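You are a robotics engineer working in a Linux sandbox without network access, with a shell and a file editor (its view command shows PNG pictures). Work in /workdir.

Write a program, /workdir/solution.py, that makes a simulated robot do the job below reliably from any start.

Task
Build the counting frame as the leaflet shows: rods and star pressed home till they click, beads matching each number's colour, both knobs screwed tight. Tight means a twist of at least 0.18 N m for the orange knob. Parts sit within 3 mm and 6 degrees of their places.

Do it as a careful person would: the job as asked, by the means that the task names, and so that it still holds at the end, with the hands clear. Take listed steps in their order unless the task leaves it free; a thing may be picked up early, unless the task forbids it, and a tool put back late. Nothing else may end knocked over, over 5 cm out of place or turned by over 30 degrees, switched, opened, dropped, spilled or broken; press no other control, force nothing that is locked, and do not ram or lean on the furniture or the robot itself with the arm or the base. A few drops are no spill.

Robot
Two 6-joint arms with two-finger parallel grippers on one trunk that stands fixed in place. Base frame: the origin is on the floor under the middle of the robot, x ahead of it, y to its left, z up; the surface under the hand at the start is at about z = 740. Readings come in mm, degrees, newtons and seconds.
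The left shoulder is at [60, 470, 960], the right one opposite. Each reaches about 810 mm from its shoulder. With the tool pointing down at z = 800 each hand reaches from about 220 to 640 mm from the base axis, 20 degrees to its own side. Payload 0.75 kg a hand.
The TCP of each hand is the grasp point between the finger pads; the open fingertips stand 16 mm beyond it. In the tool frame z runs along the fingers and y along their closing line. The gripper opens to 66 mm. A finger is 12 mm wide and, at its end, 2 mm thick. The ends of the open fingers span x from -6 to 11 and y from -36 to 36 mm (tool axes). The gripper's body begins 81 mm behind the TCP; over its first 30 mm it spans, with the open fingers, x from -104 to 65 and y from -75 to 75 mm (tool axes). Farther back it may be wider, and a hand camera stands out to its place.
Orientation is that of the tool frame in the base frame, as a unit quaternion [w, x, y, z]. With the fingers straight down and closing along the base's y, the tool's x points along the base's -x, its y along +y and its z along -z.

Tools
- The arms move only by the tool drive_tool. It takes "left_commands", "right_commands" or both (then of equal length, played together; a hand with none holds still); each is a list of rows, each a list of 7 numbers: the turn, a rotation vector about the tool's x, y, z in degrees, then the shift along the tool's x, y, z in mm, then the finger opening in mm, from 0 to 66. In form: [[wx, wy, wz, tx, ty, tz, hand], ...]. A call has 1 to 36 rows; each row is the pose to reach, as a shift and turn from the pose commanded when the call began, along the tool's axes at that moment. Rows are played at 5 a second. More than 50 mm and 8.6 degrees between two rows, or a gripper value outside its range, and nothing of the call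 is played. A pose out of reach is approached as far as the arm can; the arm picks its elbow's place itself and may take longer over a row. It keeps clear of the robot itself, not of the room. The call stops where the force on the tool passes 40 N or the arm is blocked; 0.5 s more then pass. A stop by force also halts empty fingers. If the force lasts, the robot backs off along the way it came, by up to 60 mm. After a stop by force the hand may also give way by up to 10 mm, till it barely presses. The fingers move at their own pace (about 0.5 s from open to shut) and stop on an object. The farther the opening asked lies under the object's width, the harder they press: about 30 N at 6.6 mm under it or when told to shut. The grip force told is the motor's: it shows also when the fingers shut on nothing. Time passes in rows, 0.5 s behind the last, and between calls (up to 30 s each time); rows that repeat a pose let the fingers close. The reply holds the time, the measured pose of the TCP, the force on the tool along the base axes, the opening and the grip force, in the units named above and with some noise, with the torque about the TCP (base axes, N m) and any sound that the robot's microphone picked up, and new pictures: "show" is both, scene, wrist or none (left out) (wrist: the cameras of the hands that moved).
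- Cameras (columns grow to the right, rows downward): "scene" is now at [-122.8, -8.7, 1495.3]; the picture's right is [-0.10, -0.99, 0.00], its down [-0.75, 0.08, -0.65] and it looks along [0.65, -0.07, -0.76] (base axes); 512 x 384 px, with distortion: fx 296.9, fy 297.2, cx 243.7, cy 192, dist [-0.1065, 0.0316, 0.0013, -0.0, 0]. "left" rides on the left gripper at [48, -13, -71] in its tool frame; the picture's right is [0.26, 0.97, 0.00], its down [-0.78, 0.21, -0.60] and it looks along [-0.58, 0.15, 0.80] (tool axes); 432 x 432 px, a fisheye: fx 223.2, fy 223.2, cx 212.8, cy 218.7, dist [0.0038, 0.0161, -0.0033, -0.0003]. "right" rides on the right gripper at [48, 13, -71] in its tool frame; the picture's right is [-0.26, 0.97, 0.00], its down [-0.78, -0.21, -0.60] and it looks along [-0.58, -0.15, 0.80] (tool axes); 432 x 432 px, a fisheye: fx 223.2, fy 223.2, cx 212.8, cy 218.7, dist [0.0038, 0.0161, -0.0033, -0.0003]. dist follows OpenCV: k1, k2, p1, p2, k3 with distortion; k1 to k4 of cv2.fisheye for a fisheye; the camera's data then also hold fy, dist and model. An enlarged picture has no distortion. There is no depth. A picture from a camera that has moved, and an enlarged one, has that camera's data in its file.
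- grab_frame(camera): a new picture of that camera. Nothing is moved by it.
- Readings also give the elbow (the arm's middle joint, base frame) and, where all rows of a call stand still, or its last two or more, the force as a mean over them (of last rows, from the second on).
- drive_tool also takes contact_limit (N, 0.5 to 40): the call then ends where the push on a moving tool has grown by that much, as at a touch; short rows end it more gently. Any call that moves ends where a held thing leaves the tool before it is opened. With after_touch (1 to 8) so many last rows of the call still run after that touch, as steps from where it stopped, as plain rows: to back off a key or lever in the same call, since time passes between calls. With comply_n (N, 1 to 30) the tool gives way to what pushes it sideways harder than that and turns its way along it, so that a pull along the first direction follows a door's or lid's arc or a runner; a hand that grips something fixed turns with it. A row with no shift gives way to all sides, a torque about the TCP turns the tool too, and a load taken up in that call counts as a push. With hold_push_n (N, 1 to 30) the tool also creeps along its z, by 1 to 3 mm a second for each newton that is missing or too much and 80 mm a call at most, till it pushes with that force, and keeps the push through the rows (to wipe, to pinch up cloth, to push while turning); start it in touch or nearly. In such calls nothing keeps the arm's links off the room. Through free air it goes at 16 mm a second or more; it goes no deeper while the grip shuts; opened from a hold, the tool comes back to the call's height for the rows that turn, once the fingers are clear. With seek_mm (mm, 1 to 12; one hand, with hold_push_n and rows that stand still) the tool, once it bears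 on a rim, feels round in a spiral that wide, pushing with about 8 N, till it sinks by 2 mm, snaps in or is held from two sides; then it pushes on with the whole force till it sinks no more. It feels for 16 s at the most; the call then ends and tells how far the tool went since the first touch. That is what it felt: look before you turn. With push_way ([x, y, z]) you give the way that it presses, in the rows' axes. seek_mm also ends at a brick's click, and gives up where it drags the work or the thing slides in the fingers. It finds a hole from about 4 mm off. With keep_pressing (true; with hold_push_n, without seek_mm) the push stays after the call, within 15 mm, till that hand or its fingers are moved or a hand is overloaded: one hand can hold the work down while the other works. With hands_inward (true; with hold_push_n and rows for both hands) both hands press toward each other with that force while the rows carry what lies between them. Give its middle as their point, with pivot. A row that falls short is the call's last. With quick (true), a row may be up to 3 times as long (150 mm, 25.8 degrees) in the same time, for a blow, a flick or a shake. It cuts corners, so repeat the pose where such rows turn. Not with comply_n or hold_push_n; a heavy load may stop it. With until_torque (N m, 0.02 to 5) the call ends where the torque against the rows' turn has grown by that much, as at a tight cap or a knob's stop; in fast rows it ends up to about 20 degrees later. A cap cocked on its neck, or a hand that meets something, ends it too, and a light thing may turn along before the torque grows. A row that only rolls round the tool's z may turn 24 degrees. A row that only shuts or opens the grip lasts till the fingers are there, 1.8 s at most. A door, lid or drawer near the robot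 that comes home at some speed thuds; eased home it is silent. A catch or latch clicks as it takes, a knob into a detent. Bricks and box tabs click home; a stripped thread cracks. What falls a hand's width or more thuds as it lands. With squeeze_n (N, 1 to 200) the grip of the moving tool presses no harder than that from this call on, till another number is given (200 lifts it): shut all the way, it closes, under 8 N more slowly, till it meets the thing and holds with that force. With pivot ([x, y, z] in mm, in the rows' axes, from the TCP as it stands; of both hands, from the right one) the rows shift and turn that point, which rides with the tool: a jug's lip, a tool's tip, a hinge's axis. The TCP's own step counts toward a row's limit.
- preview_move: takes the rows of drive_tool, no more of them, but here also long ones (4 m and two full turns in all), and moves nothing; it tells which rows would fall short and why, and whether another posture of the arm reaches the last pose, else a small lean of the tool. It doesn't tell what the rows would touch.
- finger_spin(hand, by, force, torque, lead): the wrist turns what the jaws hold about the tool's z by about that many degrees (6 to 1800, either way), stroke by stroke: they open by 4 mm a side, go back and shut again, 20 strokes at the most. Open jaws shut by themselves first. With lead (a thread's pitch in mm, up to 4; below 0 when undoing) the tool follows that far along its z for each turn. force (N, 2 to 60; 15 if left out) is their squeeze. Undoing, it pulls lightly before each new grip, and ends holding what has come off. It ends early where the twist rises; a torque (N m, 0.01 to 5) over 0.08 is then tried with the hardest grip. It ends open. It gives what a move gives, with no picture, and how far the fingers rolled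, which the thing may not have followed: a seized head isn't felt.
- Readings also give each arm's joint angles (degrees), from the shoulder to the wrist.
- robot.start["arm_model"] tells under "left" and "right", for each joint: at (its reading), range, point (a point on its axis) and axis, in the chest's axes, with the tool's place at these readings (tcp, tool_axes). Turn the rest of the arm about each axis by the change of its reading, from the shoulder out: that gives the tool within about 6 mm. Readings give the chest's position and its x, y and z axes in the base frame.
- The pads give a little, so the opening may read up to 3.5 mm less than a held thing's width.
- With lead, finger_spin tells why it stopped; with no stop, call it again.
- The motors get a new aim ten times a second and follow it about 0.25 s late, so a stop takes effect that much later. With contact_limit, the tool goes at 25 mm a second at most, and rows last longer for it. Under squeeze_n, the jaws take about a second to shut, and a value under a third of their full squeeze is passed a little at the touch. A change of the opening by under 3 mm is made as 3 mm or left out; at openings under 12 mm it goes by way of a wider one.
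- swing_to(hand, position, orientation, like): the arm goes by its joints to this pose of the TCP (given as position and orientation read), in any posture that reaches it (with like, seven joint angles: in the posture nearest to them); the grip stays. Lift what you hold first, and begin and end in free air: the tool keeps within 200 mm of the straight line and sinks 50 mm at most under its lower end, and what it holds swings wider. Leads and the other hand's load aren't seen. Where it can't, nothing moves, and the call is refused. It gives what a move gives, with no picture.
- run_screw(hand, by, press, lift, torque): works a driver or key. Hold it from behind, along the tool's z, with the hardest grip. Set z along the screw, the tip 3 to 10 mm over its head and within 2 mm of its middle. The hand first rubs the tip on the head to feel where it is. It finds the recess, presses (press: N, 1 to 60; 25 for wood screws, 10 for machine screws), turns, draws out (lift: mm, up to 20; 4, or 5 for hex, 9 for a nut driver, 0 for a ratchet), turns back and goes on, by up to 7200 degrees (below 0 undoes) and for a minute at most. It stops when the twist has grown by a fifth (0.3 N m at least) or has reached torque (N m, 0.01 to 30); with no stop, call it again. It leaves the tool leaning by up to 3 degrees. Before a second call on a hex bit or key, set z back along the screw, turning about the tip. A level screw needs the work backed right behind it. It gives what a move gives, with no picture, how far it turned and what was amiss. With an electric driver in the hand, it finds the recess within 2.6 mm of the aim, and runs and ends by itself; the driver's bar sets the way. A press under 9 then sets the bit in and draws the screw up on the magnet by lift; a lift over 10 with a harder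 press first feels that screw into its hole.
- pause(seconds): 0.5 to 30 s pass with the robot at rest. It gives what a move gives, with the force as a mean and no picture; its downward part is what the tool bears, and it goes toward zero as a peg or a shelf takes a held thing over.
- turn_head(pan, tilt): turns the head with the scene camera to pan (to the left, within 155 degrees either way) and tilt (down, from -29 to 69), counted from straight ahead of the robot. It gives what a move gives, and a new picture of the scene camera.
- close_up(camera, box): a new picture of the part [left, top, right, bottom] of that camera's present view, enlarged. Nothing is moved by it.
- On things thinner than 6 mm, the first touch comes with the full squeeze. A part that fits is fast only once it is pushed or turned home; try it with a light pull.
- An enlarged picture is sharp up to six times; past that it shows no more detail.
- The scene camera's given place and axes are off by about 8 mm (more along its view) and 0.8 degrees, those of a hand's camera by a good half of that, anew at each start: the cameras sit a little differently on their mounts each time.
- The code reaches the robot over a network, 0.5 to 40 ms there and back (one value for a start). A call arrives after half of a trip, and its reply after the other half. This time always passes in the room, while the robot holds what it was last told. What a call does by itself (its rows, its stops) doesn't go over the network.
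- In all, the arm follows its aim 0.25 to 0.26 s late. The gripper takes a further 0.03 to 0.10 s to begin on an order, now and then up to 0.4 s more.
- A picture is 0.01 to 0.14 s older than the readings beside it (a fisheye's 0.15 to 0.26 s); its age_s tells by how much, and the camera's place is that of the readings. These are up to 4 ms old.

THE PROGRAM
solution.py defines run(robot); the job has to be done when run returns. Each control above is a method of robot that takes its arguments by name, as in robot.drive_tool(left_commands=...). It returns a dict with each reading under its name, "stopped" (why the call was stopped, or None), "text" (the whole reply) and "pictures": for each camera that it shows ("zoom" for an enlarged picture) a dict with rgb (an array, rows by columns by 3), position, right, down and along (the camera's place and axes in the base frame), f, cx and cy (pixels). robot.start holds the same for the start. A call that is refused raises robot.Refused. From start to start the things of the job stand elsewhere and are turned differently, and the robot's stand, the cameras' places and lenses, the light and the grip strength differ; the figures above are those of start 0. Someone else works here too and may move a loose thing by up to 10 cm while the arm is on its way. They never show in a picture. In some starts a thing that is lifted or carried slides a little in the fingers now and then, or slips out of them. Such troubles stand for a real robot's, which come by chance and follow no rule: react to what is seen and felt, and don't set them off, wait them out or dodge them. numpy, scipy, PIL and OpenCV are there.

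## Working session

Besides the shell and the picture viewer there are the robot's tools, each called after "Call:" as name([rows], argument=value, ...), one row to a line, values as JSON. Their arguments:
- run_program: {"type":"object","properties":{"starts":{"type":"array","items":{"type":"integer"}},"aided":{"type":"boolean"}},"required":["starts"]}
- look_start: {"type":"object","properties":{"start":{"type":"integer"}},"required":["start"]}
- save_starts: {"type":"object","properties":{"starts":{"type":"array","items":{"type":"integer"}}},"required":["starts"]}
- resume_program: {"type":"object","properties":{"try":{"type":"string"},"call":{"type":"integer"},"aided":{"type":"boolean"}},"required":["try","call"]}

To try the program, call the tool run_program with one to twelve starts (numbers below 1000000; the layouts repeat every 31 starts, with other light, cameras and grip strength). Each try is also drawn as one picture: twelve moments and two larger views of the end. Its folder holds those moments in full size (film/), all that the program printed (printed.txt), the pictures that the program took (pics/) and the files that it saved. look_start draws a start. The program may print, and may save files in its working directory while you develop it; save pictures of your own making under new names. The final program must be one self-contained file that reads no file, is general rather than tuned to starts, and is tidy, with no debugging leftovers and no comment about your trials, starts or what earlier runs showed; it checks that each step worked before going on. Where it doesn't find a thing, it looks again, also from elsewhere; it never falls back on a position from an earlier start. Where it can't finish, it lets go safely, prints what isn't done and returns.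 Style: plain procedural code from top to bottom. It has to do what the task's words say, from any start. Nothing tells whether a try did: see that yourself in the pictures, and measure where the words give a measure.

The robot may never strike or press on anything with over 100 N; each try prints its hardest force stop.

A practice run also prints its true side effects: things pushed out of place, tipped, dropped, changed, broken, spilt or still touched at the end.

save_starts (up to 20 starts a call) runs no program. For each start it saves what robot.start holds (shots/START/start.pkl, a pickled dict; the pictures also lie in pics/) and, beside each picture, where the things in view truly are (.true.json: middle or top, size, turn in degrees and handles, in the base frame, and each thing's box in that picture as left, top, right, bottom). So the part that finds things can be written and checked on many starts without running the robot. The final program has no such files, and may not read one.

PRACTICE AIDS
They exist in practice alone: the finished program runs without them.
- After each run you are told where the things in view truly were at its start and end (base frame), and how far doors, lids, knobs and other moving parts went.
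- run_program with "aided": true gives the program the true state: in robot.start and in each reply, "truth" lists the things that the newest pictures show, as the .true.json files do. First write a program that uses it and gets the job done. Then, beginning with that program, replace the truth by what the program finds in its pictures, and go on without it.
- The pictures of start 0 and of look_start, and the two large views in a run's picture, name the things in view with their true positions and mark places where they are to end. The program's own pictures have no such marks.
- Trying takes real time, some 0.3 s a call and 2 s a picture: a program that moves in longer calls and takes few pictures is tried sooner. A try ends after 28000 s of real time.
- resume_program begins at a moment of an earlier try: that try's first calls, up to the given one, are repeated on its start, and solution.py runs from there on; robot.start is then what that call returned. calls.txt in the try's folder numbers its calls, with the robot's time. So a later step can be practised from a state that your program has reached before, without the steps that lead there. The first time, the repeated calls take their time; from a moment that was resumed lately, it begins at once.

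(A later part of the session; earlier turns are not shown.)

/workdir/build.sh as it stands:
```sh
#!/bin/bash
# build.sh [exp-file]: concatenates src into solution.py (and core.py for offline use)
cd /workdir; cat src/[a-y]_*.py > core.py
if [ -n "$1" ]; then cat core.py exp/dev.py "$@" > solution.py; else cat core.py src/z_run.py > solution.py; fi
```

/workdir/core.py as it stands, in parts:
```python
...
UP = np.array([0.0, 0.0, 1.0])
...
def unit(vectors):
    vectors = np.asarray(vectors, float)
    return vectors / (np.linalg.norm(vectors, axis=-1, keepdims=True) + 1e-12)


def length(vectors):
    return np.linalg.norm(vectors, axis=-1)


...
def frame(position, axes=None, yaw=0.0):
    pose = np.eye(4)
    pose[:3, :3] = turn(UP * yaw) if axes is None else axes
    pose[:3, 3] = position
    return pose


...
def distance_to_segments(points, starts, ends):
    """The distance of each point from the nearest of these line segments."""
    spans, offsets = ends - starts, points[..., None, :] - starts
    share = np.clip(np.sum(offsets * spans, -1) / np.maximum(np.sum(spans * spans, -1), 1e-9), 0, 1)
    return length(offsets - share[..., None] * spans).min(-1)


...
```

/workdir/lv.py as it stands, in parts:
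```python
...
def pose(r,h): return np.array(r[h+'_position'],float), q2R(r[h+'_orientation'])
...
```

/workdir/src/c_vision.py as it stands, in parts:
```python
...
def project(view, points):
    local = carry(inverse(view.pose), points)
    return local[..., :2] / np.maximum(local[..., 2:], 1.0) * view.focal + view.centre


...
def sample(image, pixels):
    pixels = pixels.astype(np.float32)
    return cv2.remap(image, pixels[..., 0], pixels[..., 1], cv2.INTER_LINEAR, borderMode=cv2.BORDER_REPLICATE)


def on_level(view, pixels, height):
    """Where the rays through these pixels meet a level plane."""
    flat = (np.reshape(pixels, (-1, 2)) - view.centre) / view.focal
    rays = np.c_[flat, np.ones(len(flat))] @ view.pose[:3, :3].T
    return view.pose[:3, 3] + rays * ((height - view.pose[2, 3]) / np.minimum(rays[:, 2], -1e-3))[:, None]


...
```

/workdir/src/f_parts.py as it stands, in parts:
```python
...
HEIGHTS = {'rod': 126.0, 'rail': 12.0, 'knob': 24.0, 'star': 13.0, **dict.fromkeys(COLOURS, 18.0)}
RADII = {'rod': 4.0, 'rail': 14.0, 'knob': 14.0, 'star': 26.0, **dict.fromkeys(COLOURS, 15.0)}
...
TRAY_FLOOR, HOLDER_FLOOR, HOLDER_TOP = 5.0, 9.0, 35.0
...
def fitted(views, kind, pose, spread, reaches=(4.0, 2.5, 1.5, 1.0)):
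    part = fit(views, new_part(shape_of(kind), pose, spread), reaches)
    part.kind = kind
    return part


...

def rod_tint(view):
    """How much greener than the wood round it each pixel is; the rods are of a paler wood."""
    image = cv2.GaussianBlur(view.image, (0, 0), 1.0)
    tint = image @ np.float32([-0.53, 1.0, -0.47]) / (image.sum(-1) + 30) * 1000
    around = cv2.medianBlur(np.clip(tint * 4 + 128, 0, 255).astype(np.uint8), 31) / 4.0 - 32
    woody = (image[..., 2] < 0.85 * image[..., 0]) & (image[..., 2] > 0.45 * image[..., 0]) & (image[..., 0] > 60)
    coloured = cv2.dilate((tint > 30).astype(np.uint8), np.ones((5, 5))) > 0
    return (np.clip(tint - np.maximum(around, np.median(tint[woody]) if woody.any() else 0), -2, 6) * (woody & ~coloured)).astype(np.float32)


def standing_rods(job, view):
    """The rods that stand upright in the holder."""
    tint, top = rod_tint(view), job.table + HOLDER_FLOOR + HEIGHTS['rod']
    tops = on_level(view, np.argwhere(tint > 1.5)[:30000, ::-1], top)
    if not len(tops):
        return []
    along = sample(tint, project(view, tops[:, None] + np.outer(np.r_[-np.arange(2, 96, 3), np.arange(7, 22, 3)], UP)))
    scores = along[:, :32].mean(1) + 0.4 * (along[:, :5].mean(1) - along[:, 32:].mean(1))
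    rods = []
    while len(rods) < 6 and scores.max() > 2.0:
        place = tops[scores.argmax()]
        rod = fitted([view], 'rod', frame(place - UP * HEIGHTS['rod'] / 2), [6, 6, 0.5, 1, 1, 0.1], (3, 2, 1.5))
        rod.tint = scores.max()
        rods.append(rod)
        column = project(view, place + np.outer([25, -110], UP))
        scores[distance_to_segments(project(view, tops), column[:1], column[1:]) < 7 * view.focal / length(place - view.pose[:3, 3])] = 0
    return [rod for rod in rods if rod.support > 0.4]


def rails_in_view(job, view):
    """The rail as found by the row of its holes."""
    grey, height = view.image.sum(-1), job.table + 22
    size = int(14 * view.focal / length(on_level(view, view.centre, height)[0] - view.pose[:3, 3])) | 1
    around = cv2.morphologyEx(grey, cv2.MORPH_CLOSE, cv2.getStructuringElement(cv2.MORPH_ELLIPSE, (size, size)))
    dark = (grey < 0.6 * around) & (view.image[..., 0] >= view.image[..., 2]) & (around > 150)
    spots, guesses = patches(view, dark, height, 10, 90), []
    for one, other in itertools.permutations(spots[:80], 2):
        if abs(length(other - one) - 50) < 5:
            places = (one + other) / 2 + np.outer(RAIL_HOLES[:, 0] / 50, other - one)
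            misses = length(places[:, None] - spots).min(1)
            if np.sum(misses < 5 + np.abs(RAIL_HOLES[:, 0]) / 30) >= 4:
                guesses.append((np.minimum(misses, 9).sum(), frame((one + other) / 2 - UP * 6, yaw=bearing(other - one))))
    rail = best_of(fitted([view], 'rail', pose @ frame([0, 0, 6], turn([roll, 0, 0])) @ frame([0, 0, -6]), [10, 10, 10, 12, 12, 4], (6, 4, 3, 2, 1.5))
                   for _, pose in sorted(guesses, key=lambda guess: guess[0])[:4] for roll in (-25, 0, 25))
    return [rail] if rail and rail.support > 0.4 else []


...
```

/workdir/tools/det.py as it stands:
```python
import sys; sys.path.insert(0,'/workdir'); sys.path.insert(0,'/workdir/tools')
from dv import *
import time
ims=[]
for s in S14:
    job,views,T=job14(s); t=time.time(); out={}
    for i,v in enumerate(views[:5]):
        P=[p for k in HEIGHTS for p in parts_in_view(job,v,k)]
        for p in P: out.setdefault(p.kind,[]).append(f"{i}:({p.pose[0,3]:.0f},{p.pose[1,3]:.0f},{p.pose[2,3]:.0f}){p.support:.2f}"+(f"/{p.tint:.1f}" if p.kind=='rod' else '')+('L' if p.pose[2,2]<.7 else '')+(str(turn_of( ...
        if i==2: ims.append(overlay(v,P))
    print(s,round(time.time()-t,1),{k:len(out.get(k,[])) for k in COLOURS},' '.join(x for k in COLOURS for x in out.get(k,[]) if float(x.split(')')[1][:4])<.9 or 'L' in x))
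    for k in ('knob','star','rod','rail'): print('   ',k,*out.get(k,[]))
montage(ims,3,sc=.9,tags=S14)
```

View /workdir/view/a.png

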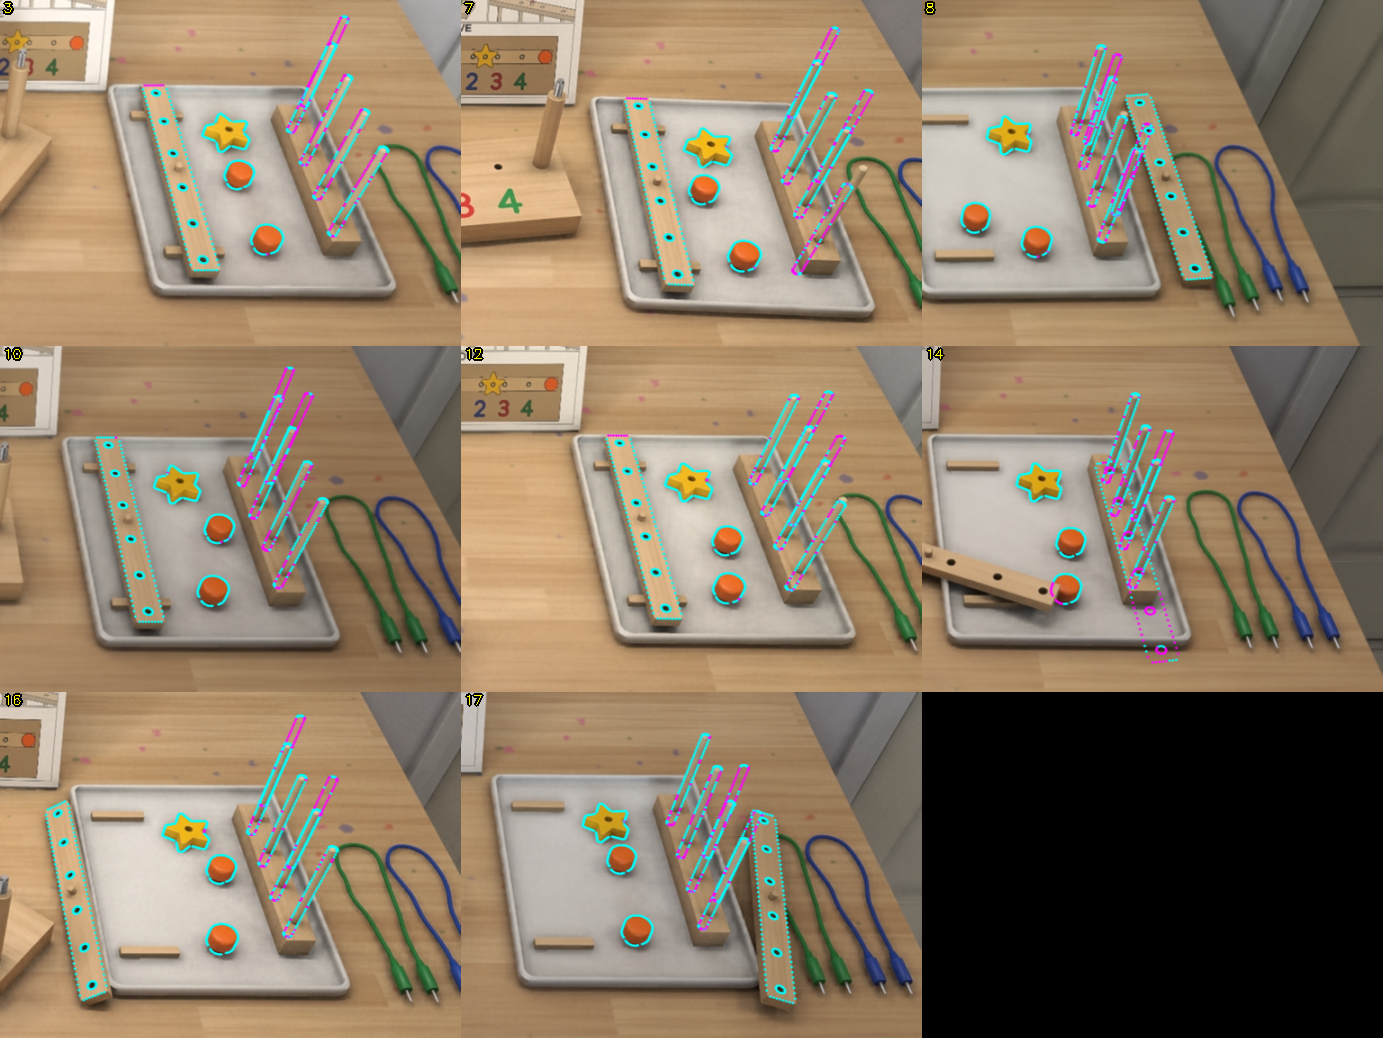

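```bash
cd /workdir; python3 - <<'E'
s=open('src/f_parts.py').read()
a=s.index('def rod_tint'); b=s.index('def rails_in_view')
new='''def rod_tint(view):
    """How much greener than the wood round it each pixel is, as the rods' paler wood is."""
    image = cv2.GaussianBlur(view.image, (0, 0), 1.0)
    tint = image @ np.float32([-0.53, 1.0, -0.47]) / (image.sum(-1) + 30) * 1000
    woody = (image[..., 2] < 0.85 * image[..., 0]) & (image[..., 2] > 0.45 * image[..., 0]) & (image[..., 0] > 60) & (tint < 25)
    around = cv2.medianBlur(np.clip(np.where(woody, tint, 0) * 4 + 128, 0, 255).astype(np.uint8), 31) / np.float32(4) - 32
    return np.clip(tint - around, -2, 6) * woody, woody


def rod_likeness(view, tint, woody, axis, height):
    """How much each pixel looks like the middle of a rod with this axis, at about this height."""
    pixels = np.moveaxis(np.indices(woody.shape)[::-1], 0, -1)
    places = on_level(view, pixels, height).reshape(*woody.shape, 3)
    along = unit(project(view, places + axis) - pixels)
    across = along[..., ::-1] * [1, -1]
    slopes = np.stack([cv2.Sobel(view.image, cv2.CV_32F, 1 - way, way) / 8 for way in (0, 1)], -1)
    edge = np.clip(length(np.sum(slopes * across[:, :, None], -1)) - length(np.sum(slopes * along[:, :, None], -1)), 0, 6).astype(np.float32)
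    half = across * (RADII['rod'] * view.focal / length(places - view.pose[:3, 3]))[..., None]
    return (np.minimum(sample(edge, pixels + half), sample(edge, pixels - half)) * woody + tint).astype(np.float32)


def rods_along(view, likeness, axis, height, seen):
    """Rods with this axis whose upper end is at this height and shows for the length seen."""
    ends = on_level(view, np.argwhere(likeness > 3)[:, ::-1], height)[:30000]
    if not len(ends):
        return []
    inside, beyond = (sample(likeness, project(view, ends[:, None] + np.outer(steps, axis)))
                      for steps in (-np.arange(1, seen, 3), np.arange(6, 24, 3)))
    scores = inside.mean(1) + 0.4 * (inside[:, :6].mean(1) - beyond.mean(1) - np.quantile(inside, 0.5, 1))
    rods = []
    while len(rods) < 6 and scores.max() > 3.0:
        end = ends[scores.argmax()]
        rods.append((scores.max(), end - axis * HEIGHTS['rod'] / 2))
        column = project(view, end + np.outer([100, -120], axis))
        scores[distance_to_segments(project(view, ends), column[:1], column[1:]) < 8 * view.focal / length(end - view.pose[:3, 3])] = 0
    return rods


def standing_rods(job, view):
    """The rods that stand upright in the holder."""
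    top = job.table + HOLDER_FLOOR + HEIGHTS['rod']
    likeness = rod_likeness(view, *rod_tint(view), UP, top - 50)
    rods = []
    for score, middle in rods_along(view, likeness, UP, top, 95):
        rods.append(fitted([view], 'rod', frame(middle), [4, 4, 0.5, 1, 1, 0.1], (2, 1.5)))
        rods[-1].tint = score
    return rods


'''
open('src/f_parts.py','w').write(s[:a]+new+s[b:])
s=open('tools/det.py').read()
s=s.replace("for k in HEIGHTS for","for k in (sys.argv[1:] or HEIGHTS) for").replace("for k in ('knob','star','rod','rail')","for k in (sys.argv[1:] or ('knob','star','rod','rail'))")
open('tools/det.py','w').write(s)
E
./build.sh exp/e4.py; python3 tools/det.py rod
```

```text
3 0.7 {'purple': 0, 'blue': 0, 'red': 0, 'green': 0} 
    rod 0:(403,-9,812)0.64/5.9 0:(605,-147,812)0.69/5.4 0:(410,2,812)0.64/5.3 0:(638,16,812)0.30/4.6 0:(639,-146,812)0.87/4.1 0:(273,17,812)1.00/4.0 1:(446,386,812)0.31/3.9 1:(341,441,812)0.39/3.4 1:(405,444,812)0.56/3.0 2:(545,-478,812)0.75/11.0 2:(596,-478,812)0.77/10.8 2:(493,-478,812)0.80/10.5 2:(646,-478,812)0.78/10.4 2:(602,-147,812)0.66/6.6 2:(656,-222,812)0.36/4.5 3:(403,-8,812)0.61/7.5 3:(410,-1,812)0.70/5.6 3:(428,443,812)0.53/4.0 3:(441,383,812)0.22/3.4 3:(233,357,812)0.22/3.3 3:(409,442,812)0.55/3.3 4:(403,-8,812)0.53/7.4 4:(442,-437,812)0.44/6.7 4:(410,-1,812)0.54/5.4 4:(255,-71,812)0.27/4.2 4:(241,-178,812)0.36/3.3
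7 0.6 {'purple': 0, 'blue': 0, 'red': 0, 'green': 0} 
    rod 0:(618,8,812)0.53/4.6 0:(612,-7,812)0.28/3.8 0:(380,114,812)0.30/3.8 0:(411,36,812)0.57/3.4 0:(625,58,812)0.32/3.3 0:(520,113,812)0.54/3.3 1:(258,185,812)0.08/5.6 1:(264,203,812)0.50/4.1 1:(375,423,812)0.51/3.1 1:(426,366,812)0.35/3.0 2:(570,-491,812)0.87/8.0 2:(619,-494,812)0.89/7.7 2:(520,-489,812)0.88/7.5 2:(470,-486,812)0.86/7.1 2:(709,-179,812)0.63/4.6 2:(506,-332,812)0.45/3.1 3:(389,115,812)0.37/3.7 3:(412,39,812)0.48/3.6 3:(388,427,812)0.57/3.4 3:(421,363,812)0.38/3.3 3:(374,424,812)0.50/3.3 3:(350,115,812)0.36/3.3 4:(241,-77,812)0.39/3.9 4:(432,-455,812)0.54/3.3
8 0.6 {'purple': 0, 'blue': 0, 'red': 0, 'green': 0} 
    rod 0:(644,-9,812)0.44/4.6 0:(520,-100,812)0.38/3.8 0:(470,-99,812)0.43/3.7 0:(366,-99,812)0.29/3.4 0:(642,135,812)0.51/3.3 0:(623,-1,812)0.57/3.2 1:(510,209,812)0.53/4.3 1:(260,322,812)0.38/3.7 1:(644,146,812)0.61/3.6 1:(627,154,812)0.39/3.5 1:(423,501,812)0.24/3.3 1:(263,342,812)0.22/3.3 2:(493,-317,812)0.75/10.2 2:(545,-317,812)0.80/10.1 2:(596,-317,812)0.79/9.6 2:(645,-316,812)0.79/8.7 2:(527,-223,812)0.14/4.0 2:(323,-363,812)0.45/3.4 3:(250,58,812)0.24/3.7 3:(363,183,812)0.27/3.1 4:(442,-294,812)0.39/5.5 4:(370,-99,812)0.36/3.9 4:(388,-286,812)0.31/3.8 4:(368,-385,812)0.39/3.8 4:(425,-99,812)0.42/3.6 4:(381,-385,812)0.42/3.5
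10 0.6 {'purple': 0, 'blue': 0, 'red': 0, 'green': 0} 
    rod 0:(530,-122,812)0.63/5.6 0:(529,120,812)0.71/4.8 0:(632,67,812)0.26/4.7 0:(628,52,812)0.25/4.4 0:(624,41,812)0.28/4.0 0:(638,119,812)0.27/3.9 1:(430,420,812)0.28/3.7 1:(328,475,812)0.32/3.4 1:(271,241,812)0.47/3.0 2:(485,-419,812)0.81/11.4 2:(536,-419,812)0.78/11.1 2:(587,-420,812)0.71/11.0 2:(636,-419,812)0.72/10.2 2:(651,-615,812)0.48/4.5 2:(517,-269,812)0.34/3.7 3:(433,424,812)0.14/3.5 4:(440,-387,812)0.48/5.7 4:(248,-25,812)0.27/3.7 4:(234,-134,812)0.34/3.5
12 0.6 {'purple': 0, 'blue': 0, 'red': 0, 'green': 0} 
    rod 0:(271,13,812)0.82/7.3 0:(271,3,812)0.71/5.0 0:(648,-1,812)0.63/4.4 0:(565,118,812)0.45/4.1 0:(270,-37,812)1.00/4.0 0:(636,-26,812)0.49/3.8 1:(341,427,812)0.48/3.6 1:(370,119,812)0.60/3.3 1:(374,430,812)0.37/3.0 2:(592,-476,812)0.84/9.7 2:(641,-476,812)0.89/9.6 2:(542,-475,812)0.87/9.2 2:(491,-475,812)0.91/7.8 2:(666,-237,812)0.40/3.7 2:(522,-317,812)0.50/3.6 3:(381,119,812)0.45/4.6 3:(444,371,812)0.34/4.2 3:(364,6,812)0.50/3.6 3:(441,118,812)0.50/3.5 3:(384,427,812)0.48/3.5 3:(279,211,812)0.14/3.2 4:(441,-435,812)0.62/5.3 4:(256,-74,812)0.29/3.5
14 0.5 {'purple': 0, 'blue': 0, 'red': 0, 'green': 0} 
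    rod 0:(273,30,812)0.00/3.2 0:(642,109,812)0.33/3.2 0:(273,47,812)0.00/3.1 0:(273,-14,812)0.92/3.0 1:(441,475,812)0.27/3.2 2:(593,-351,812)0.76/8.2 2:(542,-350,812)0.82/7.5 2:(644,-353,812)0.78/7.1 2:(492,-349,812)0.77/5.0 2:(278,-126,812)0.75/4.3 2:(527,-252,812)0.23/4.0 3:(259,36,812)0.20/3.8
16 0.6 {'purple': 0, 'blue': 0, 'red': 0, 'green': 0} 
    rod 0:(413,-101,812)0.58/4.5 0:(629,49,812)0.45/3.7 0:(633,62,812)0.66/3.5 0:(407,155,812)0.50/3.2 0:(533,157,812)0.50/3.2 0:(366,152,812)0.40/3.1 1:(533,155,812)0.48/3.5 1:(433,409,812)0.32/3.4 2:(582,-428,812)0.85/8.6 2:(532,-427,812)0.85/8.3 2:(632,-428,812)0.91/8.0 2:(483,-427,812)0.88/7.1 2:(619,-602,812)0.49/4.1 2:(576,-193,812)0.65/3.6 3:(433,412,812)0.34/4.2 3:(291,310,812)0.44/3.1 4:(441,-397,812)0.52/5.3 4:(248,-35,812)0.30/3.8 4:(414,-101,812)0.66/3.7 4:(433,-193,812)0.59/3.3 4:(408,-193,812)0.54/3.0
17 0.6 {'purple': 0, 'blue': 0, 'red': 0, 'green': 0} 
    rod 0:(462,161,812)0.52/4.0 0:(273,-44,812)0.88/3.7 0:(651,92,812)0.26/3.7 0:(270,4,812)0.00/3.7 0:(655,106,812)0.30/3.5 0:(462,-86,812)0.39/3.0 1:(462,161,812)0.52/3.6 1:(441,453,812)0.26/3.0 2:(494,-381,812)0.84/10.9 2:(547,-383,812)0.85/10.4 2:(649,-384,812)0.78/10.0 2:(598,-384,812)0.69/9.9 2:(277,-154,812)0.00/4.5 2:(629,-574,812)0.27/3.3 3:(257,7,812)0.18/4.0 3:(442,161,812)0.33/3.5 3:(306,363,812)0.24/3.1 4:(439,-349,812)0.30/6.1 4:(256,7,812)0.30/3.7 4:(242,-101,812)0.36/3.6 4:(321,-372,812)0.43/3.2 4:(312,-230,812)0.21/3.1
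```

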